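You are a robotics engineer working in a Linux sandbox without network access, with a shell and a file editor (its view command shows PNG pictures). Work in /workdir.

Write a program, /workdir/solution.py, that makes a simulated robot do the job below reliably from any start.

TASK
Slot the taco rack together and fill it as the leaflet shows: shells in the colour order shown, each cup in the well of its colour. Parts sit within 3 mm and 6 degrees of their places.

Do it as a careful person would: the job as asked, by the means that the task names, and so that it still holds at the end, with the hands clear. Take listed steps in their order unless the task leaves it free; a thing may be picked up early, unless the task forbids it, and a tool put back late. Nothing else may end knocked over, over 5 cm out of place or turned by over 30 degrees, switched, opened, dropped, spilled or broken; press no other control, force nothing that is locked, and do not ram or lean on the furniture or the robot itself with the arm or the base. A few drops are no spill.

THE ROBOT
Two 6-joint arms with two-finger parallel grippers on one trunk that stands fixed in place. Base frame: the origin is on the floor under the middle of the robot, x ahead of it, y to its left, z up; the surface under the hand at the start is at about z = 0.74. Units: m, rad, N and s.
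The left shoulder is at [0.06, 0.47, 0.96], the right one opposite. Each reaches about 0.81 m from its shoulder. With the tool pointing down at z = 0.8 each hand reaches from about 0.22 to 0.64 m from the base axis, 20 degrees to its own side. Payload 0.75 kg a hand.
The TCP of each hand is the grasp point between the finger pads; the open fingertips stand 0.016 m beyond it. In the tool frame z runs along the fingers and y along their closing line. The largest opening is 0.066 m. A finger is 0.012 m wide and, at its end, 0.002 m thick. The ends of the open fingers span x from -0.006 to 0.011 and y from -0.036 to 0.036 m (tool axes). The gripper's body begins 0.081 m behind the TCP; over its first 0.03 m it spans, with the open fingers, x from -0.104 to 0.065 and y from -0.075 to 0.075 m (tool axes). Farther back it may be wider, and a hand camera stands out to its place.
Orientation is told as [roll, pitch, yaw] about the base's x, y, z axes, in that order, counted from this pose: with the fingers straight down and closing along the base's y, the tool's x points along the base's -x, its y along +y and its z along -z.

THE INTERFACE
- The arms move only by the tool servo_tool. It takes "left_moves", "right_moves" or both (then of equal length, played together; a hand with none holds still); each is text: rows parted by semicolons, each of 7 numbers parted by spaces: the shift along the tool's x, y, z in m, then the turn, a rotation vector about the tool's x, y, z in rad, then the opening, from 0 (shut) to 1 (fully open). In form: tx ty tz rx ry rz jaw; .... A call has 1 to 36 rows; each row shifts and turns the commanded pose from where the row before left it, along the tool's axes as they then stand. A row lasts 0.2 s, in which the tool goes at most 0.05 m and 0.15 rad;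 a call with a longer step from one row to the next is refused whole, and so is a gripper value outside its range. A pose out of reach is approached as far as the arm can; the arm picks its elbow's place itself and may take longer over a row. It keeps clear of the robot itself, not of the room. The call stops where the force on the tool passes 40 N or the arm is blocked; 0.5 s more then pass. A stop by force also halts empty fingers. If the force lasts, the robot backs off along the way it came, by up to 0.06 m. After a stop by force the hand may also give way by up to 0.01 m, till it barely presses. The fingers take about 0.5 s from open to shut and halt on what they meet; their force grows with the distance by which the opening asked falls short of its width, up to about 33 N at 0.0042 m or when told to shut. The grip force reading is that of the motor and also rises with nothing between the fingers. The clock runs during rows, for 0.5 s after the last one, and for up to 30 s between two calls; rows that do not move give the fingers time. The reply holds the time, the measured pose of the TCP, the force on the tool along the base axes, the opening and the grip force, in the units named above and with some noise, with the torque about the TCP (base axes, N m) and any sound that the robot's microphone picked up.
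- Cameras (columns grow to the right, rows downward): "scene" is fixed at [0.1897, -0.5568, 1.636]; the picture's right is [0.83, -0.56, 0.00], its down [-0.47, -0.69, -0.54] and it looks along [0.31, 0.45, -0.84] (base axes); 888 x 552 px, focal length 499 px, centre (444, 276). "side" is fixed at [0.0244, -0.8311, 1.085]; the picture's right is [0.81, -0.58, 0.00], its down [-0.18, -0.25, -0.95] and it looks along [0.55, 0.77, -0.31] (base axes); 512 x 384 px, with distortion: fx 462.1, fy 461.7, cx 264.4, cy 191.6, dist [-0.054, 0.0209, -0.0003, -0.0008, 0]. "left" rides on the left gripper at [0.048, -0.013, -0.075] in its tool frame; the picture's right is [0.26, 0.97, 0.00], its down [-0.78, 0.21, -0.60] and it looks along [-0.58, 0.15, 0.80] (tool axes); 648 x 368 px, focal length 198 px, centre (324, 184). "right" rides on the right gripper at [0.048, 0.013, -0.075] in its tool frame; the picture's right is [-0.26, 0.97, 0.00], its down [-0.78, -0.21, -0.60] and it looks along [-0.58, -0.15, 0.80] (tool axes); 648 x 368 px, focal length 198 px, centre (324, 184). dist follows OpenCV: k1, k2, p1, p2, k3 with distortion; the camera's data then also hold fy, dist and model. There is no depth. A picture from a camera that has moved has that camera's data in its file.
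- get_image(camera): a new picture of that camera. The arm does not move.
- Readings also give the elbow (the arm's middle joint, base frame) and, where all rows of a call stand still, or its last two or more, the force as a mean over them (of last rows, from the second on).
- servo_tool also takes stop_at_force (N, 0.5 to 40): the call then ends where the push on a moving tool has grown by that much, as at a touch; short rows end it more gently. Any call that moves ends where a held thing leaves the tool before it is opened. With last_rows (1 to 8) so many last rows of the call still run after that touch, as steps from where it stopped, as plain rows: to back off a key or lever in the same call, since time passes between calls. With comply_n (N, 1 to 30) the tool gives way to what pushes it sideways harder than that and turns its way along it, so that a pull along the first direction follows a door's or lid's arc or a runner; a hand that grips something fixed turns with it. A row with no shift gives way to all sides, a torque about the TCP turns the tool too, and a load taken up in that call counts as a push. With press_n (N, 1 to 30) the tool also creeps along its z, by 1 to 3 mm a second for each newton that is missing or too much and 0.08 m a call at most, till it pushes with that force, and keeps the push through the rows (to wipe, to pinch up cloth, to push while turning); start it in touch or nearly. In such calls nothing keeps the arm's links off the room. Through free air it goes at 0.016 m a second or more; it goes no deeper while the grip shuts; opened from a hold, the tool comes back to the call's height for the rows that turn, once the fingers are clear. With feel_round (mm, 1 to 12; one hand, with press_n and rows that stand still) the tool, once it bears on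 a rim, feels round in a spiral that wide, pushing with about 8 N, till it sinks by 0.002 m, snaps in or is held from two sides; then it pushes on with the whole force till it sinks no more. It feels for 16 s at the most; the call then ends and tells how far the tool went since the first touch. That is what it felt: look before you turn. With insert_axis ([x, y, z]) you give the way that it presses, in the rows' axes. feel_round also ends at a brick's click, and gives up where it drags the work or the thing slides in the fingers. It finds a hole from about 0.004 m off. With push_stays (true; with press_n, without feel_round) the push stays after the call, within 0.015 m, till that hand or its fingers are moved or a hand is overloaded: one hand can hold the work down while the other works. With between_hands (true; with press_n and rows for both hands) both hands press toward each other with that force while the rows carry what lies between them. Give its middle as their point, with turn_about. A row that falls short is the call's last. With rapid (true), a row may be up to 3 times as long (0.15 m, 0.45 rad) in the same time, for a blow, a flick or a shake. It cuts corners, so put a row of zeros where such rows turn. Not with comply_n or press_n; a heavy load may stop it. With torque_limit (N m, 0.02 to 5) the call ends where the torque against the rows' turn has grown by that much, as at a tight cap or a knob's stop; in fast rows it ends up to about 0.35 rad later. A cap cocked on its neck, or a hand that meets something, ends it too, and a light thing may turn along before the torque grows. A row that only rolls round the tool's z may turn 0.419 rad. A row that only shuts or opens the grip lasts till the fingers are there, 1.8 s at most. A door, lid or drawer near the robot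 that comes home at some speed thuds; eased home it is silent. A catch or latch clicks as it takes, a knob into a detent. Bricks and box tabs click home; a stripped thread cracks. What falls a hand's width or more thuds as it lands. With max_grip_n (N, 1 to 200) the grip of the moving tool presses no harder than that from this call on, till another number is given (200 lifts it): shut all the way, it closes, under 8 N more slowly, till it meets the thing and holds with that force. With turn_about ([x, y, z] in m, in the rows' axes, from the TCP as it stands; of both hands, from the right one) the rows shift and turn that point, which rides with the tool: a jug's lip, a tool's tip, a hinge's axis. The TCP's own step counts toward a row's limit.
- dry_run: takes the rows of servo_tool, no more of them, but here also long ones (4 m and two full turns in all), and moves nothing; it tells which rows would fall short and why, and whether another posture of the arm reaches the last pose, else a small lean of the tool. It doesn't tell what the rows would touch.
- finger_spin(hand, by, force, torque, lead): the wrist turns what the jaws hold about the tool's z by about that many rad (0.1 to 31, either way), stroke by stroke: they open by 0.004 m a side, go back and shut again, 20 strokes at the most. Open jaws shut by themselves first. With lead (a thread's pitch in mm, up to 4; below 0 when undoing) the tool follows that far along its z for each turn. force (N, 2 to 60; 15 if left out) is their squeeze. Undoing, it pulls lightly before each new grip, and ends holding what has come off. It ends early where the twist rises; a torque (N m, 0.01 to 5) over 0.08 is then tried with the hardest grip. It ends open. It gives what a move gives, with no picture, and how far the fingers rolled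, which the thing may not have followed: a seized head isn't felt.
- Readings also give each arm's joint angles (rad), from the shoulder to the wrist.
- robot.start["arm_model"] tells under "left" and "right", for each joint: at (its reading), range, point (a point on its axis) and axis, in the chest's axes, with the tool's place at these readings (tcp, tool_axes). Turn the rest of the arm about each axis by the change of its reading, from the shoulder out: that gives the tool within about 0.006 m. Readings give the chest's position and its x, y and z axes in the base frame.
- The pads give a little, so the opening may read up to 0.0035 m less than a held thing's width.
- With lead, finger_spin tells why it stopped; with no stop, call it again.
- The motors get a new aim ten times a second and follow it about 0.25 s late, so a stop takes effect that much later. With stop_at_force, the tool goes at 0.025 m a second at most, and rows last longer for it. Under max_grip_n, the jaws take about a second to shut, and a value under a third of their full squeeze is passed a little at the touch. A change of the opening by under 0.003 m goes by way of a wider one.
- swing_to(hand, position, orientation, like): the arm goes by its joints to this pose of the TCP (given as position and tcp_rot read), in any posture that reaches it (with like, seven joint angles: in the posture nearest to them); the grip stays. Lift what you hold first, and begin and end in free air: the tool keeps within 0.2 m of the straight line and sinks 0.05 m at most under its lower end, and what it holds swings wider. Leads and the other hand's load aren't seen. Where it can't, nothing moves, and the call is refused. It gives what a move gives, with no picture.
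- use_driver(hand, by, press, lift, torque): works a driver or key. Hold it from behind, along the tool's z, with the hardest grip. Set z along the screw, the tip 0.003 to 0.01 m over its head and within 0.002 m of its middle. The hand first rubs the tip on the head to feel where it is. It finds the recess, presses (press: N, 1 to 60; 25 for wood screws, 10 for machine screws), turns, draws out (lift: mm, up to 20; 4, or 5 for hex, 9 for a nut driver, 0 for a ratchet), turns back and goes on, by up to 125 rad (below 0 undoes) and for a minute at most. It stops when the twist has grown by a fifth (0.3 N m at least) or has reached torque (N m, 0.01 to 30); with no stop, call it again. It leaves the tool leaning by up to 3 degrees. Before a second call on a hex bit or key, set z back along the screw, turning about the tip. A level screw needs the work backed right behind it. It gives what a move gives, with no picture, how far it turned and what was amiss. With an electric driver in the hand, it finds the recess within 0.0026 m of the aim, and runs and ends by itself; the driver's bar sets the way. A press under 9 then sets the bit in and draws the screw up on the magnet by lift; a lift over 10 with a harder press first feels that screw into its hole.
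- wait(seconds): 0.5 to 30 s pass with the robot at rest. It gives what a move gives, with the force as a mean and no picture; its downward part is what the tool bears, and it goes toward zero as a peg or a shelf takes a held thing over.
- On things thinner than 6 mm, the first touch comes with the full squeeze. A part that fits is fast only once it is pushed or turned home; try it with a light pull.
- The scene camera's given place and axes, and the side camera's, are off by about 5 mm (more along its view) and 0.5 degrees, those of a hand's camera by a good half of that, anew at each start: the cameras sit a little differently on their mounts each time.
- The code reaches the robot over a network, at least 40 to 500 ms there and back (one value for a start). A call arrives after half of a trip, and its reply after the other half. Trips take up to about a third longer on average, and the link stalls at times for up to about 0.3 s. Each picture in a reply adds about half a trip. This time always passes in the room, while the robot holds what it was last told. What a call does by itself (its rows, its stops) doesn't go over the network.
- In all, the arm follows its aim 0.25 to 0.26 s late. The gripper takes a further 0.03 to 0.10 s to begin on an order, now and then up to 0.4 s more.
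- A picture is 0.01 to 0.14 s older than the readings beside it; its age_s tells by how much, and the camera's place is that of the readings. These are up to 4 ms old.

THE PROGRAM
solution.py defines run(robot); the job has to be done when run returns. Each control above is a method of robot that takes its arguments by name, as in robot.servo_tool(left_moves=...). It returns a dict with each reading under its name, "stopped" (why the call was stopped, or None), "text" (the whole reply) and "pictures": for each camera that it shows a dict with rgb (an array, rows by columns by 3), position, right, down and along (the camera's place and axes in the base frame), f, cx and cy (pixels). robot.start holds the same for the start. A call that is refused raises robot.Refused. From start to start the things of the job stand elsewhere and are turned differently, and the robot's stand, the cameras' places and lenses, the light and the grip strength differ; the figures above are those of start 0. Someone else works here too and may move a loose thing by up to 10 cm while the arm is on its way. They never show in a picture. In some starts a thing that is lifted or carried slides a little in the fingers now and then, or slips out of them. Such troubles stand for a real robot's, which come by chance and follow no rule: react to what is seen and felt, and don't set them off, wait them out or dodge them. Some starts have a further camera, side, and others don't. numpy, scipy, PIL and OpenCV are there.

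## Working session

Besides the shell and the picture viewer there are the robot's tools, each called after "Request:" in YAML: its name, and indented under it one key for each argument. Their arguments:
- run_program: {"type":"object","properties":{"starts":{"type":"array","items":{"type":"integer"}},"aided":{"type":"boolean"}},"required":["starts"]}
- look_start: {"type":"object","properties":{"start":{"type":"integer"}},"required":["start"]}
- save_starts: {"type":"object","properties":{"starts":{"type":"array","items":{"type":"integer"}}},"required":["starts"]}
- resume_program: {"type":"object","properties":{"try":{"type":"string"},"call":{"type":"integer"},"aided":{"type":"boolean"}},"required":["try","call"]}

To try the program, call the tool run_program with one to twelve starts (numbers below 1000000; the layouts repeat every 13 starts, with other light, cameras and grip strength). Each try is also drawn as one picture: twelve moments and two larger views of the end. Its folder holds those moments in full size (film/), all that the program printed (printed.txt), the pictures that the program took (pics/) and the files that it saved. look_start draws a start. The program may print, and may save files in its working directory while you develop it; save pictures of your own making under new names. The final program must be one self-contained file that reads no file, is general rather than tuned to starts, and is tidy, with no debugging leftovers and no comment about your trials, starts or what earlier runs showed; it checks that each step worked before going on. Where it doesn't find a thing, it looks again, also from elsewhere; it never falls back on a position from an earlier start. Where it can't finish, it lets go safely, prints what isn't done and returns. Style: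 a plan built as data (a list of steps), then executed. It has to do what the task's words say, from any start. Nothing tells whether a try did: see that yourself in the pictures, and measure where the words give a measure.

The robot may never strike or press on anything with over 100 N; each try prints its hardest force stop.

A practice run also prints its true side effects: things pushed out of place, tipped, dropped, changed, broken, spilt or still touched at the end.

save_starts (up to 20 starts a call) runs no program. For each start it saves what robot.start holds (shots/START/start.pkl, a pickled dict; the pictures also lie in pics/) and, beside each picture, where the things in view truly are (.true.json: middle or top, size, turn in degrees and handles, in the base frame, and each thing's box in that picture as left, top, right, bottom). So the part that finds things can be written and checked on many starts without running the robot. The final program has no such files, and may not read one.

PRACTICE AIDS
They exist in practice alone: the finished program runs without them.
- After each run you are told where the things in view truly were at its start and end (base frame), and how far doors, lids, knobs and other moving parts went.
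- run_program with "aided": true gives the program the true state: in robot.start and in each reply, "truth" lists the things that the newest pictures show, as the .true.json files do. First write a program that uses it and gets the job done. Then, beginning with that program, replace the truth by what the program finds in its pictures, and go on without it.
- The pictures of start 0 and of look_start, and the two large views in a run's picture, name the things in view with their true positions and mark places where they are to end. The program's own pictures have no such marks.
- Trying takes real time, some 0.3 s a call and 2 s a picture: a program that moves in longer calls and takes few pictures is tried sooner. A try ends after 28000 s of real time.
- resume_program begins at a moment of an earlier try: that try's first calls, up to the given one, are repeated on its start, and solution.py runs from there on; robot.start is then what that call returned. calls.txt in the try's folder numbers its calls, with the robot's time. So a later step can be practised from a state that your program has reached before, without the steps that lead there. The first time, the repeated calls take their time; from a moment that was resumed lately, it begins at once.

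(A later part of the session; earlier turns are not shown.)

```bash
cd /workdir/dev; wc -l src/*.py; cat src/i_job.py
```

```text
   136 src/a_geo.py
   127 src/b_shape.py
   100 src/c_kit.py
   362 src/d_vision.py
   286 src/e_arm.py
   193 src/f_things.py
   244 src/g_plan.py
   300 src/h_bench.py
   415 src/i_job.py
  2163 total


# ---------------------------------------------------------------- the job

SPOTS = grid((0.24, 0.5), (-0.42, 0.43), 0.025)
WIGGLE = np.array([(0, 1.5), (0, -1.5), (1.5, 0), (-1.5, 0), (0, 0)]) * MM
SEATED = np.array([2 * MM, 1 * MM, 0, 2 * DEG, 0, 1 * DEG])
MOST_ASKEW = 5.3 * DEG
AWKWARD = 12.0
ELBOW_ROOM = Shape(prism(circle(0.2, count=8), 0, 0.1))


class Job(Bench):
    def __init__(self, robot):
        super().__init__(robot)
        self.filled = {}

    def open_seats(self):
        return [seat for seat in SEATS if seat.name not in self.filled]

    def spare_parts(self):
        return [thing for thing in self.parts if thing not in self.filled.values()]

    def left_in(self, seat):
        """The parts that were let go in a seat but are not known to sit well."""
        return [thing for thing in self.spare_parts()
                if thing.kind is seat.kind and thing.bearer is self.board and norm(gap(thing.place, seat.place)[:2]) < 0.03]

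    # ------------------------------------------------------------ taking and leaving

    def close_in(self, arm, thing, grip, jaws, top, leeway=5 * MM):
        """Bring the open fingers to a grip on a thing, looking at it from above and from just over its top."""
        root, tool = thing.root, thing.pose @ grip
        arm.set_jaws(OPEN, wait=False)
        self.travel(arm, within_reach(arm.side, raised(tool @ frame((0.02, 0, -0.04)), 0.06)), [tool])
        moved = self.sight(arm, arm.look(), root, ROUGHLY)
        if norm(moved[:2]) > 0.02 or abs(moved[5]) * (len(root.kind.twins) < 3) > 10 * DEG:
            raise Trouble(f'the {root.kind.name} has been moved')
        out = Z * (top + 0.012 - carry(grip, TIP)[2])
        arm.set_jaws(jaws, wait=False)
        for _ in range(3):
            above = frame(out) @ thing.pose @ grip
            arm.shift(above)
            picture = arm.look()
            moved = self.sight(arm, picture, root, NEARLY)
            if norm(moved[:2]) > 0.02:
                raise Trouble(f'the {root.kind.name} has been moved')
            if thing is not root:
                self.measure(thing, [picture], freedom(thing.pose, thing.pose, [2 * MM, 0.7 * MM, 0.5 * MM, DEG, 0.3 * DEG, 0.3 * DEG]))
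            if norm(moved[:2]) < 5 * MM:
                break
        tool = thing.pose @ grip
        arm.settle(frame(out) @ tool, 1.2 * MM)
        arm.shift(tool, 0.008)
        if norm(gap(arm.pose, tool)[:3]) > leeway:
            arm.shift(frame(out) @ tool)
            raise Trouble(f'the fingers met something on the way to the {thing.kind.name}')

    def pick(self, thing, choice):
        arm, kind = self.arms[choice.side], thing.kind
        self.close_in(arm, thing, choice.tool, kind.jaws, 2 * kind.middle[2])
        arm.set_jaws(kind.cradle)
        if not kind.widths[0] < arm.width < kind.widths[1]:
            raise Trouble(f'the fingers missed the {kind.name}')
        thing.place, thing.bearer = inverse(kind.grips.held[choice.grip]), arm
        arm.shift(within_reach(arm.side, raised(arm.goal, 0.055 if kind.cradle else 0.04)), 0.01)
        if not self.holds(arm, thing):
            raise Trouble(f'the {kind.name} did not come up')
        return arm

    def measure_load(self, arm, thing, pictures):
        thing.place = squared(thing.place)
        pads = frame(carry(arm.pose, TIP), thing.pose[:3, :3])
        play = freedom(thing.pose, pads, thing.kind.play * np.repeat([MM, DEG], 3))
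        return self.measure(thing, pictures, np.c_[play, arm.wobble(thing.pose, 0.4), pictures[-1].slack_at(thing.pose)]).support

    def holds(self, arm, thing):
        """Whether the hand has the thing: the opening tells, but what hangs loosely must also be seen."""
        support = self.measure_load(arm, thing, [arm.look()])
        return thing.kind.widths[0] < arm.width < thing.kind.widths[1] and (support > LIKELY or not thing.kind.cradle)

    def grip_on(self, thing):
        """The tool's pose in a held thing's frame. What hangs can't be levelled by the hand, so it counts as level."""
        tool = thing.bearer.goal
        pose = tool @ thing.place
        return inverse(flat(*pose[:3, 3], yaw_of(pose)) if thing.kind.cradle else pose) @ tool

    def best_twin(self, arm, thing, pose):
        """The pose, or its twin, at which the arm best leaves what it holds."""
        poses = pose @ thing.kind.twins
        costs = awkwardness(arm.side, poses @ self.grip_on(thing), thing.kind.release, self.surroundings(thing))
        if np.isinf(costs.min()):
            costs = strain(arm.side, poses @ self.grip_on(thing), spare=0.5)
        if np.isinf(costs.min()):
            raise Trouble(f'the {arm.side} arm cannot leave the {thing.kind.name} there')
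        return poses[costs.argmin()]

    def let_go(self, arm, thing, bearer):
        if not thing.kind.cradle:
            arm.relax()
        thing.put(thing.pose, bearer)
        for jaws, rise in ((thing.kind.release, 0.012), (thing.kind.jaws, 0.038)):
            arm.set_jaws(jaws)
            arm.shift(within_reach(arm.side, raised(arm.goal, rise)), 0.008)

    def put_down(self, arm, thing, pose):
        tool = self.best_twin(arm, thing, pose) @ self.grip_on(thing)
        self.travel(arm, within_reach(arm.side, raised(tool, 0.025)), [tool])
        arm.shift(raised(tool, -7 * MM if thing.kind.cradle else -3 * MM), 0.006)
        self.let_go(arm, thing, None)
        thing.place = level(thing.place)

    def tug(self, thing, side, tug):
        arm = self.arms[side]
        self.close_in(arm, thing, tug.way[0], tug.jaws, 2 * thing.kind.middle[2])
        arm.set_jaws(tug.closed)
        stops = [arm.goal, *(thing.pose @ tug.way[1:])]
        arm.follow([pose for a, b in zip(stops, stops[1:]) for pose in steady_line(a, b, 0.005)])
        arm.set_jaws(tug.jaws)
        thing.place = level(thing.pose @ tug.after)
        arm.shift(within_reach(side, raised(arm.goal, 0.08)), 0.015)
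        arm.set_jaws(OPEN)
        self.sight(arm, arm.look(), thing, ROUGHLY * 1.5)

    def free_poses(self, thing, reserved=()):
        """Poses at which a thing could stand on bare table, clear of the others and of the reserved bodies."""
        ring = np.vstack([circle(radius, count=12) for radius in (0.03, 0.06)])
        points = np.array([at_height(ring + spot, TABLE) for spot in SPOTS])
        bare = lookup(self.scene.tone('table'), self.scene.project(points)) > 0.3
        bare |= ~self.scene.shows(points.reshape(-1, 3)).reshape(bare.shape)
        yaws = np.arange(0, 2 * np.pi / len(thing.kind.twins), 15 * DEG)
        poses = flat(*SPOTS[bare.mean(1) > 0.85].T[..., None], TABLE, yaws).reshape(-1, 4, 4)
        return poses[clearance(carry(poses, thing.kind.points), [*self.bodies(thing), *reserved]) > 0.035]

    def surroundings(self, thing):
        return FURNITURE + self.bodies(thing)

    def stop_over(self, thing, end, reserved=()):
        """(cost, spot) of the best place on the table for a thing on its way to a pose."""
        return best_stopover(thing.kind, thing.pose, end, self.free_poses(thing, reserved), self.surroundings(thing))

    def free_hand(self, arm):
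        """Put what a hand holds down on the handiest bare spot."""
        thing = self.load(arm)
        poses = (self.free_poses(thing)[:, None] @ thing.kind.twins).reshape(-1, 4, 4)
        costs = awkwardness(arm.side, poses @ self.grip_on(thing), thing.kind.release, self.surroundings(thing))
        costs += 10 * np.linalg.norm(poses[:, :3, 3] - thing.pose[:3, 3], axis=1)
        if not np.isfinite(costs).any():
            raise Trouble(f'there is no room to put the {thing.kind.name} down')
        self.put_down(arm, thing, poses[costs.argmin()])

    def move(self, thing, spot):
        self.put_down(self.pick(thing, best_carry(thing.kind, thing.pose, spot, self.surroundings(thing))), thing, spot)

    def move_aside(self, thing, board, reserved):
        """Move a thing clear of the reserved bodies, best to where it is handy for its seat with the board at a pose."""
        for _ in range(4):
            if not self.loosen(thing):
                break
        for end in (board @ seat_for(thing).place, None):
            spot = self.stop_over(thing, end, reserved)[1]
            if spot is not None:
                return self.move(thing, spot)
        raise Trouble(f'the {thing.kind.name} cannot be moved aside')

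    def loosen(self, thing):
        """Tug at a shell that is hard to take, if that helps; tells whether it did."""
        now = handiness(thing, thing.pose, self.surroundings(thing))
        if not thing.kind.cradle or thing.bearer is not None or now < AWKWARD:
            return False
        cost, side, tug = best_tug(thing, self.surroundings(thing))
        if cost + PARKING_COST < now:
            self.tug(thing, side, tug)
        return cost + PARKING_COST < now

    def make_room(self, thing):
        """Move a loose thing away from one that can't be got at; tells whether there was one to move."""
        around = (ELBOW_ROOM, level(thing.pose))
        near = [other for other in self.spare_parts()
                if other.bearer is None and other is not thing and clearance(carry(other.pose, other.kind.points), [around]) < 0]
        for other in sorted(near, key=lambda other: norm(gap(other.pose, thing.pose)[:3])):
            if self.loosen(other):
                return True
            if np.isfinite(handiness(other, other.pose, self.surroundings(other))):
                self.move_aside(other, self.board.pose, [around])
                return True
        return False

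    # ------------------------------------------------------------ sliding the board

    def pull(self, haul):
        arm, (grip, jaws, _) = self.arms[haul.side], haul.pinch
        self.close_in(arm, self.board, grip, jaws, BOARD_TOP + 0.01, leeway=9 * MM)
        if norm(gap(self.board.pose, haul.way[0])[:2]) < 0.01:
            arm.set_jaws(0)
            if not 0.009 < arm.width < 0.032:
                raise Trouble('the fingers missed the board')
            if self.in_the_way(self.other(arm), haul.way @ grip, hand_points(jaws)):
                self.park(self.other(arm))
            for leg in np.array_split(haul.way[1:haul.steps + 1], (haul.steps + 3) // 4):
                board, hand = level(self.board.pose), arm.pose
                stops = [arm.goal] + [within_reach(arm.side, pose @ inverse(board) @ arm.goal) for pose in leg]
                arm.follow([pose for a, b in zip(stops, stops[1:]) for pose in steady_line(a, b, 0.009)])
                self.board.place = level(arm.pose @ inverse(hand) @ board)
                self.sight(arm, arm.look(), self.board, NEARLY * (1, 1, 0, 0, 0, 4))
                if np.linalg.norm(carry(self.board.pose, BOARD.corners) - carry(leg[-1], BOARD.corners), axis=1).max() > 0.04:
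                    break
            arm.relax()
            arm.set_jaws(jaws)
        arm.shift(within_reach(arm.side, raised(arm.goal, 0.08)))
        arm.set_jaws(OPEN)
        self.sight(arm, arm.look(), self.board, ROUGHLY)

    def haul(self, seats, worth):
        """Pull the board toward where the seats can be filled, if that saves enough; tells whether it did."""
        self.survey()
        later = [seat for seat in self.open_seats() if seat not in seats]
        haul = plan_haul(self.board, seats, later, self.spare_parts(), self.things, worth)
        if haul:
            hands = [body for pose in haul.way[:haul.steps + 1:2] for body in hand_bodies(OPEN, pose @ haul.pinch[0])]
            for thing in haul.in_the_way:
                self.move_aside(thing, haul.way[-1], [*hands, *((BOARD, pose) for pose in haul.way)])
            self.pull(haul)
        return bool(haul)

    def bring_board(self, seats):
        """Slide the board to where the arms can fill the seats, first moving aside what stands in its way."""
        for worth in np.arange(1, 12, 1.5):
            if not self.haul(seats, worth):
                return

    # ------------------------------------------------------------ setting parts in

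    def fetch(self, seat):
        """Take a part for a seat, by way of a stop on the table if that is much easier; returns the arm that has it."""
        for _ in range(10):
            end, kind = self.board.pose @ seat.place, seat.kind
            things = self.left_in(seat) or [thing for thing in self.spare_parts() if thing.kind is kind]
            ease, handiest = cheapest((handiness(thing, thing.pose, self.surroundings(thing)), thing) for thing in things)
            if ease > AWKWARD and any(self.loosen(thing) for thing in things):
                continue
            if np.isinf(ease):
                if handiest.bearer is self.board or not any(self.make_room(thing) for thing in things):
                    raise Trouble(f'no arm can get at the {kind.name}')
                continue
            choice, thing = min(((best_carry(kind, thing.pose, end, self.surroundings(thing)), thing) for thing in things),
                                key=lambda option: option[0].cost)
            if choice.cost > PARKING_COST + 1 and kind.stands:
                cost, spot, other = cheapest((*self.stop_over(thing, end), thing) for thing in things)
                if cost + PARKING_COST < choice.cost:
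                    self.move(other, spot)
                    continue
            if np.isfinite(choice.cost):
                return self.pick(thing, choice)
            if not self.haul([seat], worth=-np.inf):
                break
        raise Trouble(f'no arm can take a {kind.name} to its place')

    def check_load(self, arm, thing, watchers):
        """Measure where the held part is; returns its pose in the board's frame."""
        if self.measure_load(arm, thing, self.pictures_of_rack([*watchers, arm])) < LIKELY and not self.holds(arm, thing):
            raise Trouble(f'the {thing.kind.name} is not in the fingers')
        return inverse(self.board.pose) @ thing.pose

    def tool_for(self, thing, place):
        return self.board.pose @ place @ self.grip_on(thing)

    def line_up(self, arm, thing, watchers, place):
        self.check_load(arm, thing, watchers)
        for _ in range(3):
            arm.settle(self.tool_for(thing, place), 0.7 * MM)
            seen = self.check_load(arm, thing, watchers)
            miss = carry(inverse(place) @ seen, thing.kind.sole) - thing.kind.sole
            if abs(miss[:, :2]).max() < 1.3 * MM and (thing.kind.cradle or np.ptp(miss[:, 2]) < 3 * MM):
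                return

    def lower(self, arm, thing, watchers, place):
        """Take a part down through its stages, wiggling it where it catches; tells whether it went all the way."""
        def sunk(stage):
            return thing.kind.height(inverse(place) @ self.check_load(arm, thing, watchers)) < stage.gate

        def go(offsets, pace):
            stops = [arm.goal] + [self.tool_for(thing, place @ offset) for offset in offsets]
            arm.follow([pose for a, b in zip(stops, stops[1:]) for pose in steady_line(a, b, pace)])

        for stage in thing.kind.stages:
            go(stage.way, 3 * MM)
            if not sunk(stage):
                sole = carry(inverse(self.board.pose @ place) @ thing.pose, thing.kind.sole)[:, 2].mean()
                go([frame((x, y, max(sole - 6 * MM, stage.way[-1][2, 3]))) for x, y in WIGGLE] + [stage.way[-1]], 1 * MM)
                if not sunk(stage):
                    return False
        return True

    def set_in(self, arm, thing, seat):
        """Set the held part in its seat, with the other hand's camera watching, and let it go there."""
        kind = thing.kind
        aim = place = inverse(self.board.pose) @ self.best_twin(arm, thing, self.board.pose @ seat.place)
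        tools = [self.tool_for(thing, place @ offset) for offset in (raised(kind.hover, 0.015), SAME)]
        self.travel(arm, tools[0], tools)
        sweep = [body for tool in (tools[1], raised(tools[0], 0.03)) for body in hand_bodies(kind.release, tool)]
        watcher = self.other(arm)
        watchers = [watcher] if self.watch(watcher, thing, self.board.pose @ place @ between(SAME, kind.hover, 0.5), sweep) else []
        for leeway in np.array([0.7, 0.8, 0.9, 1, 1]) * kind.leeway:
            self.line_up(arm, thing, watchers, aim @ kind.hover)
            if self.lower(arm, thing, watchers, aim):
                if not kind.cradle or self.sits(thing, seat, self.pictures_of_rack([*watchers, arm]), leeway):
                    self.let_go(arm, thing, self.board)
                    return watchers
                miss = carry(inverse(self.board.pose @ place) @ thing.pose, kind.middle)
                aim = aim @ frame(np.clip(-0.6 * miss, -2 * MM, 2 * MM) * (1, 1, 0))
            arm.shift(raised(arm.goal, kind.hover[2, 3] + 5 * MM), 0.008)
        raise Trouble(f'the {kind.name} would not go in')

    def sits(self, thing, seat, pictures, leeway=None):
        """Whether the pictures show a part down in its seat, and near enough to its middle."""
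        kind, home = thing.kind, self.board.pose @ seat.place
        support = self.measure(thing, pictures, freedom(thing.pose, thing.pose @ frame(kind.middle), LOOSE)).support
        off = inverse(home) @ thing.pose
        if support < LIKELY or abs(kind.height(off)) > kind.stages[-1].gate or lean_of(off) > 2 * MOST_ASKEW:
            return False
        thing.put(home @ flat(*off[:2, 3], 0, yaw_of(off)), thing.bearer)
        self.measure(thing, pictures, freedom(thing.pose, thing.pose, SEATED))
        distance, angle = misplacement(kind, thing.pose, home)
        return distance < (leeway or kind.leeway) and angle < MOST_ASKEW

    def close_look(self, thing):
        """Pictures of a part on the board from both hands, each placed to see it well."""
        self.withdraw()
        watchers = [arm for arm in self.arms.values() if self.watch(arm, thing, thing.pose)]
        if not watchers:
            raise Trouble(f'no camera can be brought to the {thing.kind.name}')
        watchers.sort(key=lambda arm: -norm(gap(arm.pose, thing.pose)[:3]))
        return self.pictures_of_rack(watchers)

    def install(self, seat):
        """Fill a seat, unless a second look shows that the part that was left there sits well after all."""
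        self.survey()
        for thing in self.left_in(seat):
            if self.sits(thing, seat, self.close_look(thing)):
                break
        else:
            arm = next((arm for arm in self.arms.values() if self.load(arm)), None) or self.fetch(seat)
            thing = self.load(arm)
            watchers = self.set_in(arm, thing, seat)
            if not self.sits(thing, seat, self.pictures_of_rack([*watchers, arm])):
                raise Trouble(f'the {thing.kind.name} does not sit well')
        self.filled[seat.name] = thing

    def review(self):
        """Look the shells and cups over once more, and set in again what has shifted."""
        if not self.open_seats():
            pictures = self.close_look(self.filled[SEATS[-3].name])
            for seat in SEATS:
                if seat.kind.stands and not self.sits(self.filled[seat.name], seat, pictures, leeway=5 * MM):
                    del self.filled[seat.name]
        for seat in self.open_seats():
            self.install(seat)

    def withdraw(self):
        for arm in self.arms.values():
            self.park(arm)

    def recover(self, afresh):
        """After trouble, get the hands into free air and put down what they hold; a plate only to start afresh."""
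        for arm in self.arms.values():
            load = self.load(arm)
            if not load and arm.width < 0.058:
                arm.set_jaws(arm.width + 0.008)
            self.lift_clear(arm)
            if load and not self.holds(arm, load):
                load.put(level(load.pose), None)
                load.lost = True
            if not arm.on_track:
                arm.swing(arm.pose)
        for arm in self.arms.values():
            if self.load(arm) and (afresh or self.load(arm).kind.stands):
                self.free_hand(arm)


Step = namedtuple('Step', 'name action arguments', defaults=[()])
TRIES = 6
PLAN = [
    Step('calibrate on the board', Job.calibrate),
    Step('slide the board to where the rack can be built', Job.bring_board, (RACK_SEATS,)),
    *(Step(f'set in {seat.name}', Job.install, (seat,)) for seat in RACK_SEATS),
    Step('slide the board to where the rack can be filled', Job.bring_board, (FILLING_SEATS,)),
    *(Step(f'set in {seat.name}', Job.install, (seat,)) for seat in FILLING_SEATS),
    Step('look the rack over', Job.review),
    Step('take the hands away', Job.withdraw),
]
GIVING_UP = Step('put everything down and take the hands away', Job.withdraw)


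def carry_out(job, step, tries=range(TRIES)):
    """Do a step, trying again after trouble; tells whether it was done."""
    for attempt in tries:
        try:
            if attempt:
                job.recover(afresh=attempt >= TRIES - 2)
            step.action(job, *step.arguments)
            return True
        except (Trouble, job.robot.Refused) as trouble:
            print(f'{step.name}: {trouble}')
    return False


def run(robot):
    job = Job(robot)
    for index, step in enumerate(PLAN):
        if not carry_out(job, step):
            carry_out(job, GIVING_UP, range(TRIES, TRIES + 3))
            print('Not done: ' + '; '.join(step.name for step in PLAN[index:]))
            return
    print('The taco rack is built and filled.')
```

```bash
cd /workdir/dev; cat src/h_bench.py; cat hook.py
```

```text
# ---------------------------------------------------------------- knowing the table and moving over it

REGION = grid((0.17, 0.86), (-0.66, 0.5), 6 * MM)
PARKS = [(0.22, 0.42, 1.0), (0.24, 0.17, 1.04)]
SURE, LIKELY = 0.55, 0.38
ROUGHLY = np.array([7 * MM, 7 * MM, 0, 0, 0, 3 * DEG])
NEARLY = np.array([2 * MM, 2 * MM, 0, 0, 0, 0.8 * DEG])
LOOSE = np.array([2 * MM, 1.5 * MM, 1.5 * MM, 2 * DEG, 1.5 * DEG, 1 * DEG])


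class Bench:
    """The arms and the things, with the means to look at them and to move among them."""

    def __init__(self, robot):
        self.robot = robot
        self.arms = {side: Arm(robot, side) for side in SHOULDERS}
        self.board, self.holder = Thing(BOARD_KIND), Thing(HOLDER_KIND)
        self.bystanders = [Thing(TURNTABLE_KIND), Thing(LEAFLET_KIND)]
        self.parts = [Thing(kind, frame((0, y, 6 * MM)), self.holder) for kind, y in HOLDER_STOCK]
        self.parts += [Thing(kind) for kind in LOOSE_STOCK]
        self.things = [self.board, self.holder, *self.bystanders, *self.parts]
        self.scene_pose = camera_pose(robot.start['pictures']['scene'])
        self.scene, self.decoys = None, []

    def other(self, arm):
        return next(other for other in self.arms.values() if other is not arm)

    def load(self, arm):
        return next((thing for thing in self.parts if thing.bearer is arm), None)

    def bodies(self, *without):
        return [thing.body for thing in self.things if thing not in without]

    def group(self, root):
        """The things that rest on a thing, with itself."""
        return [thing for thing in self.things if thing.root is root]

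    def outline(self, root):
        return [(thing.kind.shape, inverse(root.pose) @ thing.pose) for thing in self.group(root)]

    # ------------------------------------------------------------ moving

    def missing(self):
        return [thing for thing in self.things if thing.lost and thing not in self.bystanders]

    def way_to(self, arm, goal, bodies=()):
        """A clear way for a hand, or None; and points on the hand and on its load."""
        load, points = self.load(arm), hand_points(max(arm.width, arm.jaw * OPEN))
        if load:
            points = np.vstack([points, carry(load.place, load.kind.points)])
        floor = [(PALM_FLOOR[0], raised(SAME, 0.06))] if self.missing() else []
        routes = [route] if load and load.kind.stands else [route, joint_route]
        return clear_way(arm.side, arm.goal, goal, points, [*FURNITURE, *floor, *self.bodies(load), *bodies], routes), points

    def in_the_way(self, other, poses, points):
        """Whether an arm comes near the points on their way through the poses, and nearer than it is at first."""
        rooms = clearance(carry(np.array(poses), points), other.bodies)
        return rooms.min() < min(0.025, rooms[0] - 2 * MM)

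    def travel(self, arm, goal, then=()):
        """Take a hand to a pose through free air; the other arm makes room for that, and for the poses after it."""
        way, points = self.way_to(arm, goal)
        if way is None and not self.load(arm):
            self.park(arm)
            way, points = self.way_to(arm, goal)
        if way is None:
            raise Trouble(f'the {arm.side} arm has no clear way')
        other = self.other(arm)
        if self.in_the_way(other, [*way, *then], points) and not self.load(other):
            self.park(other)
        arm.follow(way)

    def park(self, arm, spot=PARKS[0]):
        goal = pointing(np.multiply(spot, (1, arm.sign, 1)), 0)
        if arm.on_track and norm(gap(arm.goal, goal)) < 0.01:
            return
        way = arm.on_track and (self.way_to(arm, goal, self.other(arm).bodies)[0] or self.way_to(arm, goal)[0])
        if way:
            arm.follow(way)
        else:
            self.lift_clear(arm)
            arm.swing(goal)

    def lift_clear(self, arm, height=0.15):
        rise = TABLE + height - carry(arm.goal, TIP)[2]
        if rise > 0:
            arm.shift(within_reach(arm.side, raised(arm.goal, rise)), 0.015)

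    def clear_viewpoints(self, arm, tools, bodies=()):
        """(cost, tool) of those viewpoints that the arm can take with room to spare, the easiest first."""
        bodies = [*FURNITURE, *self.bodies(), *bodies]
        costs = strain(arm.side, tools) + 4 * np.linalg.norm(tools[:, :3, 3] - arm.goal[:3, 3], axis=1)
        able = np.isfinite(costs)
        costs[able] += crowding(clearance(carry(tools[able], hand_points(OPEN)), bodies), 0.025, 0.045)
        return [(costs[index], tools[index]) for index in np.argsort(costs) if np.isfinite(costs[index])]

    def doubt(self, arm, tool, thing, pose):
        """How far (in mm, squared) the ends of a thing at a pose might be off on the board, once seen from a tool pose."""
        view, shape, others = arm.view_from(tool), thing.kind.shape, self.bodies(thing, self.board) + self.other(arm).bodies
        view.tie_to(self.board.pose, foresee(view, BOARD, self.board.pose, self.board_slack(arm), [*others, (shape, pose)]).slack)
        slack = freedom(pose, pose, LOOSE)
        fit = weighed(view, pose, slack, foresee(view, shape, pose, np.c_[slack, view.slack_at(pose)], others))
        return np.sum((fit.slack.T * np.repeat([1, shape.radius / 2], 3) / MM) ** 2)

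    def watch(self, arm, thing, pose, bodies=()):
        """Put a hand where its camera best sees a thing at a pose, and the board; tells whether there is such a place."""
        tools = [*viewpoints(arm, carry(pose, thing.kind.middle), elevations=(22, 32, 45, 60, 72), sights=(12, 24)), arm.goal]
        options = [(cost + 10 * self.doubt(arm, tool, thing, pose), tool)
                   for cost, tool in self.clear_viewpoints(arm, np.array(tools), [*bodies, *self.other(arm).bodies])[:100]]
        tried = []
        for _, tool in sorted(options, key=lambda option: option[0])[:16]:
            if len(tried) < 2 and all(norm(gap(tool, other)[:3]) > 0.06 for other in tried):
                arm.set_jaws(OPEN, wait=False)
                way, points = self.way_to(arm, tool)
                if way and not self.in_the_way(self.other(arm), way, points):
                    arm.follow(way)
                    tried.append(tool)
                    if self.anchor(arm, arm.look()):
                        break
        return bool(tried)

    # ------------------------------------------------------------ finding things

    def overview(self, data=None):
        data = data or self.robot.get_image(camera='scene')['pictures']['scene']
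        arms = [body for arm in self.arms.values() for body in arm.bodies]
        self.scene = Picture(data, self.scene_pose, Picture(data, self.scene_pose, blockers=arms).table_gain(), arms)
        return self.scene

    def candidates(self, picture, thing, region=REGION):
        """(merit, pose) of the places where a picture may show a thing that stands on the table."""
        kind = thing.kind
        others = [other.body for other in self.things if not other.root.lost and other.root is not thing]
        yaws = {LEAFLET_KIND: (-0.5, 0.5), TURNTABLE_KIND: (0, 0.01)}.get(kind, (0, 2 * np.pi / len(kind.twins)))
        found = spot(picture, self.outline(thing), [(STANDING, yaws)], kind.key, region, others, 5 if kind.stands else 3)
        if len(kind.twins) > 2:
            ring = at_height(circle(0.040), 0.03)
            found = [(merit * (1 - excess(lookup(picture.tone('wood'), picture.project(carry(pose, ring))).mean(), 0.4, 0.6)), pose)
                     for merit, pose in found]
        return [(merit, level(pose)) for merit, pose in found]

    def vacant(self, thing, pose):
        """Whether a thing could stand at a pose: no other is known there, and it was not looked for there in vain."""
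        core = carry(pose, at_height((np.vstack([thing.kind.sole, thing.kind.middle]) + thing.kind.middle)[:, :2] / 2, 0.01))
        known = [other.body for other in self.things if not other.root.lost and other.root is not thing]
        in_vain = sum(kind is thing.kind and norm(place[:2, 3] - pose[:2, 3]) < 0.03 for kind, place in self.decoys)
        return clearance(core, known) > 0 and in_vain < 2

    def outlooks(self):
        """Pictures of the table, from ever more places."""
        for park in PARKS:
            for arm in self.arms.values():
                self.park(arm, park)
            yield self.overview()
        for arm in self.arms.values():
            self.park(arm)
        for arm, (x, y, heading) in itertools.product(self.arms.values(), ((0.42, 0.36, 0), (0.33, 0.14, -0.6))):
            if not self.load(arm):
                arm.set_jaws(OPEN, wait=False)
                self.travel(arm, pointing((x, y * arm.sign, 0.98), heading * arm.sign, 40 * DEG))
                yield arm.look()

    def survey(self, needed=None):
        """Look for the things whose places are not known, until those that are needed are found."""
        needed, seen = needed or self.missing(), {thing.kind: [] for thing in self.things if thing.lost}
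        if not any(thing.lost for thing in needed):
            return
        for count, picture in enumerate(self.outlooks()):
            for kind, found in seen.items():
                missing = [thing for thing in self.things if thing.lost and thing.kind is kind]
                if missing:
                    found += self.candidates(picture, missing[0])
                for thing in missing:
                    merit, pose = max((place for place in found if self.vacant(thing, place[1])),
                                      key=lambda place: place[0], default=(0, None))
                    if merit > (SURE if count < 2 and thing in self.parts else LIKELY):
                        thing.place, thing.lost = pose, False
            if not any(thing.lost for thing in needed):
                return
        raise Trouble('not found: ' + ', '.join(thing.kind.name for thing in needed if thing.lost))

    def fit_near(self, arm, picture, thing, guess, sizes, wobble=1.0):
        """(merit, fit) of a standing thing, with all that rests on it, near a guess in a hand's picture."""
        parts, others = self.outline(thing), self.bodies(*self.group(thing)) + self.other(arm).bodies
        slack = np.c_[freedom(guess, guess, sizes), arm.wobble(guess, wobble)]
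        fit = locate(picture, parts, guess, slack, others)
        return np.sqrt(fit.support * likeness(picture, parts, fit.pose, others)), fit

    def sight(self, arm, picture, thing, sizes, wobble=1.0):
        """Place a standing thing by a hand's picture, which is searched if the thing isn't where it was."""
        last = level(thing.pose)
        merit, fit = self.fit_near(arm, picture, thing, last, sizes, wobble)
        if merit < SURE:
            nearby = REGION[np.linalg.norm(REGION - carry(last, thing.kind.key[1])[:2], axis=1) < 0.15]
            guesses = [pose for _, pose in self.candidates(picture, thing, nearby) if self.vacant(thing, pose)]
            fits = [self.fit_near(arm, picture, thing, guess, ROUGHLY, wobble) for guess in guesses]
            merit, fit = max([(merit, fit), *fits], key=lambda option: option[0])
        if merit < LIKELY:
            thing.lost = True
            self.decoys.append((thing.kind, last))
            raise Trouble(f'the {thing.kind.name} is not where it was')
        thing.place = fit.pose
        return gap(last, fit.pose)

    # ------------------------------------------------------------ measuring

    def board_slack(self, arm):
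        return np.c_[freedom(self.board.pose, self.board.pose, NEARLY), arm.wobble(self.board.pose, 1.5)]

    def anchor(self, arm, picture):
        """The board's fit to a hand's picture; None where that shows too little of it."""
        others = self.bodies(self.board) + self.other(arm).bodies
        fit = locate(picture, [(BOARD, SAME)], level(self.board.pose), self.board_slack(arm), others)
        return fit if fit.support > 0.55 and fit.count > 25 else None

    def pictures_of_rack(self, arms):
        """A picture from each hand, placed so that all agree on the board as the last one sees it."""
        pictures = [arm.look() for arm in arms]
        fits = [self.anchor(arm, picture) for arm, picture in zip(arms, pictures)]
        if fits[-1]:
            self.board.place = fits[-1].pose
        elif len(arms) > 1 and not any(fits) and norm(self.sight(arms[0], pictures[0], self.board, ROUGHLY)[:2]) > 0.01:
            raise Trouble('the board has been moved')
        for arm, picture, fit in zip(arms, pictures, fits):
            picture.blockers += self.other(arm).bodies
            picture.pose = self.board.pose @ inverse(fit.pose) @ picture.pose if fit else picture.pose
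            picture.tie_to(self.board.pose, fit.slack if fit else self.board_slack(arm))
        return pictures

    def measure(self, thing, pictures, slack):
        """Place a part by pictures; returns the fit, with its support in the first, which is to be the most telling."""
        def fit_to(picture, pose, slack):
            fit = locate(picture, [(thing.kind.shape, SAME)], pose, np.c_[slack, picture.slack_at(pose)],
                         self.bodies(thing), thing.kind.reach)
            return weighed(picture, pose, slack, fit._replace(support=fit.support * (fit.count > 15)))

        best = fit_to(pictures[0], thing.pose, slack)
        if best.support < 0.65:
            best = max(best, fit_to(pictures[0], thing.pose, 3 * slack), key=lambda fit: fit.support)
        if best.support > LIKELY:
            for picture in pictures[1:]:
                fit = fit_to(picture, best.pose, best.slack)
                best = fit._replace(support=best.support) if fit.support > LIKELY else best
            thing.put(best.pose, thing.bearer)
        return best

    # ------------------------------------------------------------ calibration

    def calibration_views(self, arm):
        """Five poses that show the board, as unlike in their joint angles as can be had with ease."""
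        tools = np.vstack([viewpoints(arm, carry(self.board.pose, (x, 0, BOARD_TOP)), (0.22, 0.28), (-30, 0, 30))
                           for x in (-0.08, 0.08)])
        tools = tools[carry(tools, hand_points(OPEN))[..., 2].min(1) > TABLE + 0.085]
        costs, tools = map(np.array, zip(*self.clear_viewpoints(arm, tools)))
        joints, chosen = joints_for(arm.side, tools) * (3, 2, 2, 1, 1.5, 0.7), [costs.argmin()]
        while len(chosen) < 5:
            chosen.append((np.linalg.norm(joints[:, None] - joints[chosen], axis=2).min(1) - 0.15 * costs).argmax())
        return tools[chosen[:1] + sorted(chosen[1:], key=lambda index: joints[index, 5])]

    def calibrate_camera(self, arm):
        for spot in ((0.29, 0.22), (0.32, 0.38), (0.30, 0.06)):
            self.travel(arm, pointing((spot[0], spot[1] * arm.sign, 0.885), 0, -22 * DEG))
            pictures, widths = [], []
            for width in (OPEN / 2, OPEN):
                arm.set_jaws(width)
                pictures.append(arm.look())
                widths.append(arm.width)
            mount, support = find_mount(arm.side, pictures, widths)
            if support > 0.75:
                arm.mount = mount
                return
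        raise Trouble(f'the {arm.side} camera does not show its fingers well')

    def calibrate(self):
        """Find how the cameras sit and how far the joints' readings are off, from pictures of the board."""
        self.survey([self.board])
        seen_from_afar, sightings = self.board.pose, []
        for arm in self.arms.values():
            self.calibrate_camera(arm)
            for count, tool in enumerate(self.calibration_views(arm)):
                self.travel(arm, tool)
                board = self.board.pose
                self.sight(arm, arm.look(), self.board, ROUGHLY, wobble=(10, 6, 4, 3, 3)[count])
                sightings.append((arm.side, arm.joints, inverse(arm.pose) @ self.board.pose))
                offsets, self.board.place, misfits = find_offsets(sightings, level(board))
                for each in self.arms.values():
                    each.offsets, each.goal = offsets[each.side], tool_at(each.side, joints_for(each.side, each.goal)
                                                                          + offsets[each.side] - each.offsets)
            self.park(arm)
        if np.median(misfits.reshape(2, -1), axis=1).max() > 3:
            raise Trouble('the views of the board disagree')
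        board, picture = self.board.pose, self.overview()
        slack = freedom(board, self.scene_pose, [8 * MM, 8 * MM, 15 * MM] + [0.7 * DEG] * 3)
        fits = [refine(picture, [(BOARD, SAME)], board, slack, start) for start in
                (seen_from_afar, search(picture, [(BOARD, SAME)], board, slack))]
        self.scene_pose = board @ inverse(max(fits, key=lambda fit: fit.count).pose) @ self.scene_pose
        for thing in self.things:
            thing.lost = thing.bearer is None and thing is not self.board


# ---------------------------------------------------------------- development harness
import pickle, time, traceback, builtins
np.set_printoptions(linewidth=220, suppress=True, precision=1)
LOG, NOTES, CALLS, STATE, VIEWS = [], [], [0], {'truth': [], 'clock': 0, 'job': None}, []
STOP_AFTER = None


def note(*a):
    NOTES.append('[%d %.0fs] ' % (CALLS[0], STATE['clock']) + ' '.join(('%.2f' % x) if isinstance(x, float) else str(x) for x in a))


def print(*a):
    note('PRINT', *a); builtins.print(*a)


class Spy:
    def __init__(s, robot):
        s.robot, s.start, s.Refused = robot, robot.start, robot.Refused
        LOG.append(('start', {}, robot.start))

    def __getattr__(s, name):
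        def call(**k):
            r = getattr(s.robot, name)(**k)
            CALLS[0] += 1
            STATE['clock'] = r.get('clock', STATE['clock'])
            if name == 'get_image': STATE['truth'] = r.get('truth') or []
            if r.get('stopped'): note('STOPPED', r['stopped'])
            for l in r['text'].split('\n'):
                if 'sound' in l or 'heard' in l: note('SOUND', l)
            keep = dict(r)
            if r.get('pictures'):
                keep['pictures'] = {c: {**d, 'rgb': cv2.imencode('.png', np.asarray(d['rgb']))[1]} for c, d in r['pictures'].items()}
            LOG.append((name, k, keep))
            return r
        return call


TRUE_NAME = {'board': 'taco board', 'holder': 'slotted holder', 'yellow shell': 'taco shell', 'purple shell': 'taco shell',
             'red cup': 'salsa cup', 'green cup': 'guacamole cup'}


def tpose(t):
    y = t['yaw'] * DEG + (np.pi / 2 if t['name'] in ('cross foot', 'taco shell', 'slotted holder') else 0)
    return flat(*t['centre'], y)


def versus(thing, pose=None):
    """estimate minus truth, in the thing's axes"""
    pose = thing.pose if pose is None else pose
    c = pose @ frame(thing.kind.middle)
    ts = [t for t in STATE['truth'] if t['name'] == TRUE_NAME.get(thing.kind.name, thing.kind.name)]
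    if not ts: return 'T?'
    t = min(ts, key=lambda t: norm(c[:3, 3] - t['centre']))
    d = (c[:3, 3] - t['centre']) @ c[:3, :3]
    return 'T%s y%.0f t%s' % (np.round(d * 1e3).astype(int), wrap(yaw_of(c) - yaw_of(tpose(t)), np.pi) / DEG * (len(thing.kind.twins) < 3), t['tilt'])


def show(step):
    return '%s%s' % (step[:3] * 1e3, step[3:] / DEG)


def spy_on(owner, name, after, before=None):
    inner = getattr(owner, name) if not isinstance(owner, dict) else owner[name]
    def outer(*a, **k):
        token = before(*a, **k) if before else None
        r = inner(*a, **k)
        after(r, token, *a, **k)
        return r
    if isinstance(owner, dict): owner[name] = outer
    else: setattr(owner, name, outer)


def snap(job, picture, thing, tag):
    pictures = picture if isinstance(picture, list) else [picture]
    for p in pictures:
        VIEWS.append(dict(call=p.call, camera=p.camera, pose=p.pose.copy(), gain=p.gain_, tag=tag, thing=job.things.index(thing),
                          blockers=[([k for k, s in NAMED.items() if s is sh][0], q) for sh, q in p.blockers],
                          things=[(t.kind.name, t.pose.copy()) for t in job.things]))


NAMED = {'f1': FINGERS[1], 'f-1': FINGERS[-1], 'palm': PALM, 'wrist': WRIST, 'link': LINK, 'trunk': TRUNK[0]}
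G_ = globals()
nothing = lambda *a, **k: None
def tagpic(r, _, arm):
    r.call, r.camera, r.gain_ = CALLS[0], arm.side, arm.gain
spy_on(Arm, 'look', tagpic)
spy_on(Job, '__init__', lambda r, _, job, robot: STATE.update(job=job))
spy_on(Bench, 'candidates', lambda r, _, job, pic, th, *a: note('  cand', th.kind.name, ' | '.join('%.2f %s %s' % (m, np.round(p[:2, 3] * 100).astype(int), versus(th, p)) for m, p in sorted(r, key=lambda o: -o[0]) if m > .2)))
spy_on(Bench, 'fit_near', lambda r, _, job, arm, pic, th, guess, *a: note('  fit', arm.side[0], th.kind.name, 'merit', float(r[0]), 'sup', r[1].support, r[1].count, show(gap(guess, r[1].pose)), versus(th, r[1].pose)))
spy_on(Bench, 'sight', lambda r, _, job, arm, pic, th, *a, **k: snap(job, pic, th, 'sight'))
spy_on(Bench, 'anchor', lambda r, old, job, arm, pic: r or note('  anchor failed', arm.side))
def after_measure(r, old, job, th, pics, slack):
    snap(job, pics, th, 'measure')
    near = min((s for s in SEATS if s.kind is th.kind), key=lambda s: norm((job.board.pose @ s.place)[:3, 3] - th.pose[:3, 3]))
    off = min((gap(SAME, inverse(job.board.pose @ near.place @ tw) @ th.pose) for tw in th.kind.twins), key=lambda g: norm(g[3:]))
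    note('  meas', th.kind.name, len(pics), 'sup', float(r), 'd', show(gap(SAME, inverse(old) @ th.place)), ('seat ' + show(off)) if norm(off[:3]) < .08 else '', versus(th), 'B', versus(job.board))
spy_on(Bench, 'measure', after_measure, lambda job, th, *a: th.place)
spy_on(Arm, 'settle', lambda r, c, arm, pose, *a: note('  settle', arm.side[0], CALLS[0] - c, show(gap(pose, arm.pose)), 'bias', show(arm.bias)), lambda *a: CALLS[0])
spy_on(Job, 'tug', nothing, lambda job, th, side, tug: note('tug', th.kind.name, side, th.pose[:2, 3] * 100, yaw_of(th.pose) / DEG, 'tilt', np.arccos(-tug.way[0][2, 2]) / DEG, 'draw' * (tug.closed < OPEN)))
spy_on(Arm, 'swing', nothing, lambda arm, p: note('swing', arm.side))
spy_on(Arm, 'set_jaws', lambda r, _, arm, w, **k: w in (0, CRADLE) and note('  shut', arm.width * 1e3, show(gap(arm.goal, arm.pose))))
spy_on(G_, 'find_mount', lambda r, _, side, *a: note('mount', side, float(r[1]), show(gap(drawn_mount(side), r[0]))))
spy_on(G_, 'find_offsets', lambda r, _, s, b: len(s) % 5 or note('offsets', r[0]['left'] * 1e3, r[0]['right'] * 1e3, r[2]))
spy_on(G_, 'plan_haul', lambda r, _, *a: note('haul', r and (round(float(r.cost), 1), r.way[-1][:2, 3] * 100, round(yaw_of(r.way[-1]) / DEG), r.side, r.pinch[1:], int(r.steps), [t.kind.name for t in r.in_the_way])))
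spy_on(Job, 'pick', nothing, lambda job, th, c: note('pick', th.kind.name, c.side, 'cost', float(c.cost), 'grip', int(c.grip), th.pose[:2, 3] * 100))
spy_on(Job, 'put_down', nothing, lambda job, arm, th, p: note('put down', th.kind.name, p[:2, 3] * 100))
spy_on(Job, 'let_go', nothing, lambda job, arm, th, p: note('let go'))
spy_on(Job, 'lower', lambda r, *a: note('lowered', r), lambda *a: note('lower'))
spy_on(Bench, 'watch', lambda r, _, job, arm, th, pose, *a: note('watch', r, 'range', norm((arm.pose @ arm.mount)[:3, 3] - pose[:3, 3]), carry(inverse(pose), (arm.pose @ arm.mount)[:3, 3]) * 100))
CHECKS, RESUME = {}, None
def checkpoint(job, step):
    ref = lambda b: None if b is None else b.side if isinstance(b, Arm) else job.things.index(b)
    CHECKS[CALLS[0]] = pickle.dumps(dict(step=step.name, call=CALLS[0], scene_pose=job.scene_pose,
        arms={s: {k: v for k, v in vars(a).items() if k not in ('robot', 'lens')} for s, a in job.arms.items()},
        lens={s: (a.lens.f, a.lens.centre, a.lens.size) for s, a in job.arms.items()},
        things=[(t.place, ref(t.bearer), t.lost) for t in job.things], filled={k: ref(t) for k, t in job.filled.items()}))
def restore(job, d):
    ref = lambda b: None if b is None else job.arms[b] if isinstance(b, str) else job.things[b]
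    for s, a in job.arms.items():
        vars(a).update(d['arms'][s]); a.lens = View(SAME, *d['lens'][s])
    for t, (p, b, l) in zip(job.things, d['things']): t.place, t.bearer, t.lost = p, ref(b), l
    job.scene_pose, job.filled = d['scene_pose'], {k: ref(t) for k, t in d['filled'].items()}
    LOG.extend([LOG[0]] * d['call']); CALLS[0] = d['call']
    job.overview()
def before_step(job, step, *a):
    if RESUME and not CHECKS: restore(job, RESUME)
    STATE['step'] = step
    checkpoint(job, step)
    note('STEP', step.name)
    if STOP_AFTER is not None and STOP_AFTER in STATE.get('last', ''): raise SystemExit
    STATE['last'] = step.name
spy_on(Job, 'sits', lambda r, _, job, th, seat, *a, **k: note('SITS', seat.name, r))
spy_on(Job, 'recover', lambda r, _, job, **k: (checkpoint(job, STATE['step']), note('RECOVERED')))
spy_on(Job, 'set_in', nothing, lambda job, *a: (checkpoint(job, STATE['step']), note('SET_IN')))
spy_on(G_, 'carry_out', nothing, before_step)
real_run = run


def end_state(spy):
    truth = spy.get_image(camera='scene').get('truth')
    if not truth: return
    boards = [t for t in truth if t['name'] == 'taco board']
    if not boards: return builtins.print('END no board')
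    B = flat(*boards[0]['centre'][:2], TABLE, boards[0]['yaw'] * DEG)
    if STATE['job'] and abs(wrap(yaw_of(B) - yaw_of(STATE['job'].board.pose))) > 2: B = B @ HALF_TURNS[1]
    out = []
    for seat in SEATS:
        c = carry(seat.place, seat.kind.middle)
        ts = [t for t in truth if t['name'] == TRUE_NAME.get(seat.kind.name, seat.kind.name)]
        if not ts: out.append('?'); continue
        t = min(ts, key=lambda t: norm(carry(inverse(B), t['centre']) - c))
        d = (carry(inverse(B), t['centre']) - c) * 1e3
        y = wrap(yaw_of(tpose(t)) - yaw_of(B @ seat.place), np.pi) / DEG * (len(seat.kind.twins) < 3)
        out.append('--' if norm(d) > 30 else '%.0f,%.0f,%.0f' % tuple(d) + ('y%.0f' % y if abs(y) > 2.5 else '') + ('t%d' % t['tilt'] if t['tilt'] > 2 else '') + '!' * (norm(d) > 3 or abs(y) > 6 or t['tilt'] > 6))
    print('END ' + ' '.join(out).replace('-0', '0'))


def run(robot):
    t = time.time()
    try:
        spy = Spy(robot)
        if RESUME:
            del PLAN[:[s.name for s in PLAN].index(RESUME['step'])]
            blank = dict(rgb=np.zeros((4, 4, 3), np.uint8), f=1, cx=1, cy=1, position=Z, right=X, down=Y, along=Z)
            spy.start = {'pictures': {c: blank for c in ('scene', 'left', 'right')}}
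            for s in SHOULDERS: spy.start.update({s + '_position': X, s + '_tcp_rot': X, s + '_width': 0})
        real_run(spy)
        end_state(spy)
    except SystemExit:
        pass
    except Exception:
        note(traceback.format_exc())
        builtins.print(traceback.format_exc()[-500:])
    import resource
    note('wall %.0f cpu %.0f MB %d' % (time.time() - t, time.process_time(), resource.getrusage(0).ru_maxrss // 1024))
    builtins.print(NOTES[-1])
    if not G_.get('REPLAY'):
        pickle.dump(LOG, open('log.pkl', 'wb'))
        pickle.dump(VIEWS, open('views.pkl', 'wb'))
        pickle.dump(CHECKS, open('checks.pkl', 'wb'))
        open('notes.txt', 'w').write('\n'.join(NOTES) + '\n')
```

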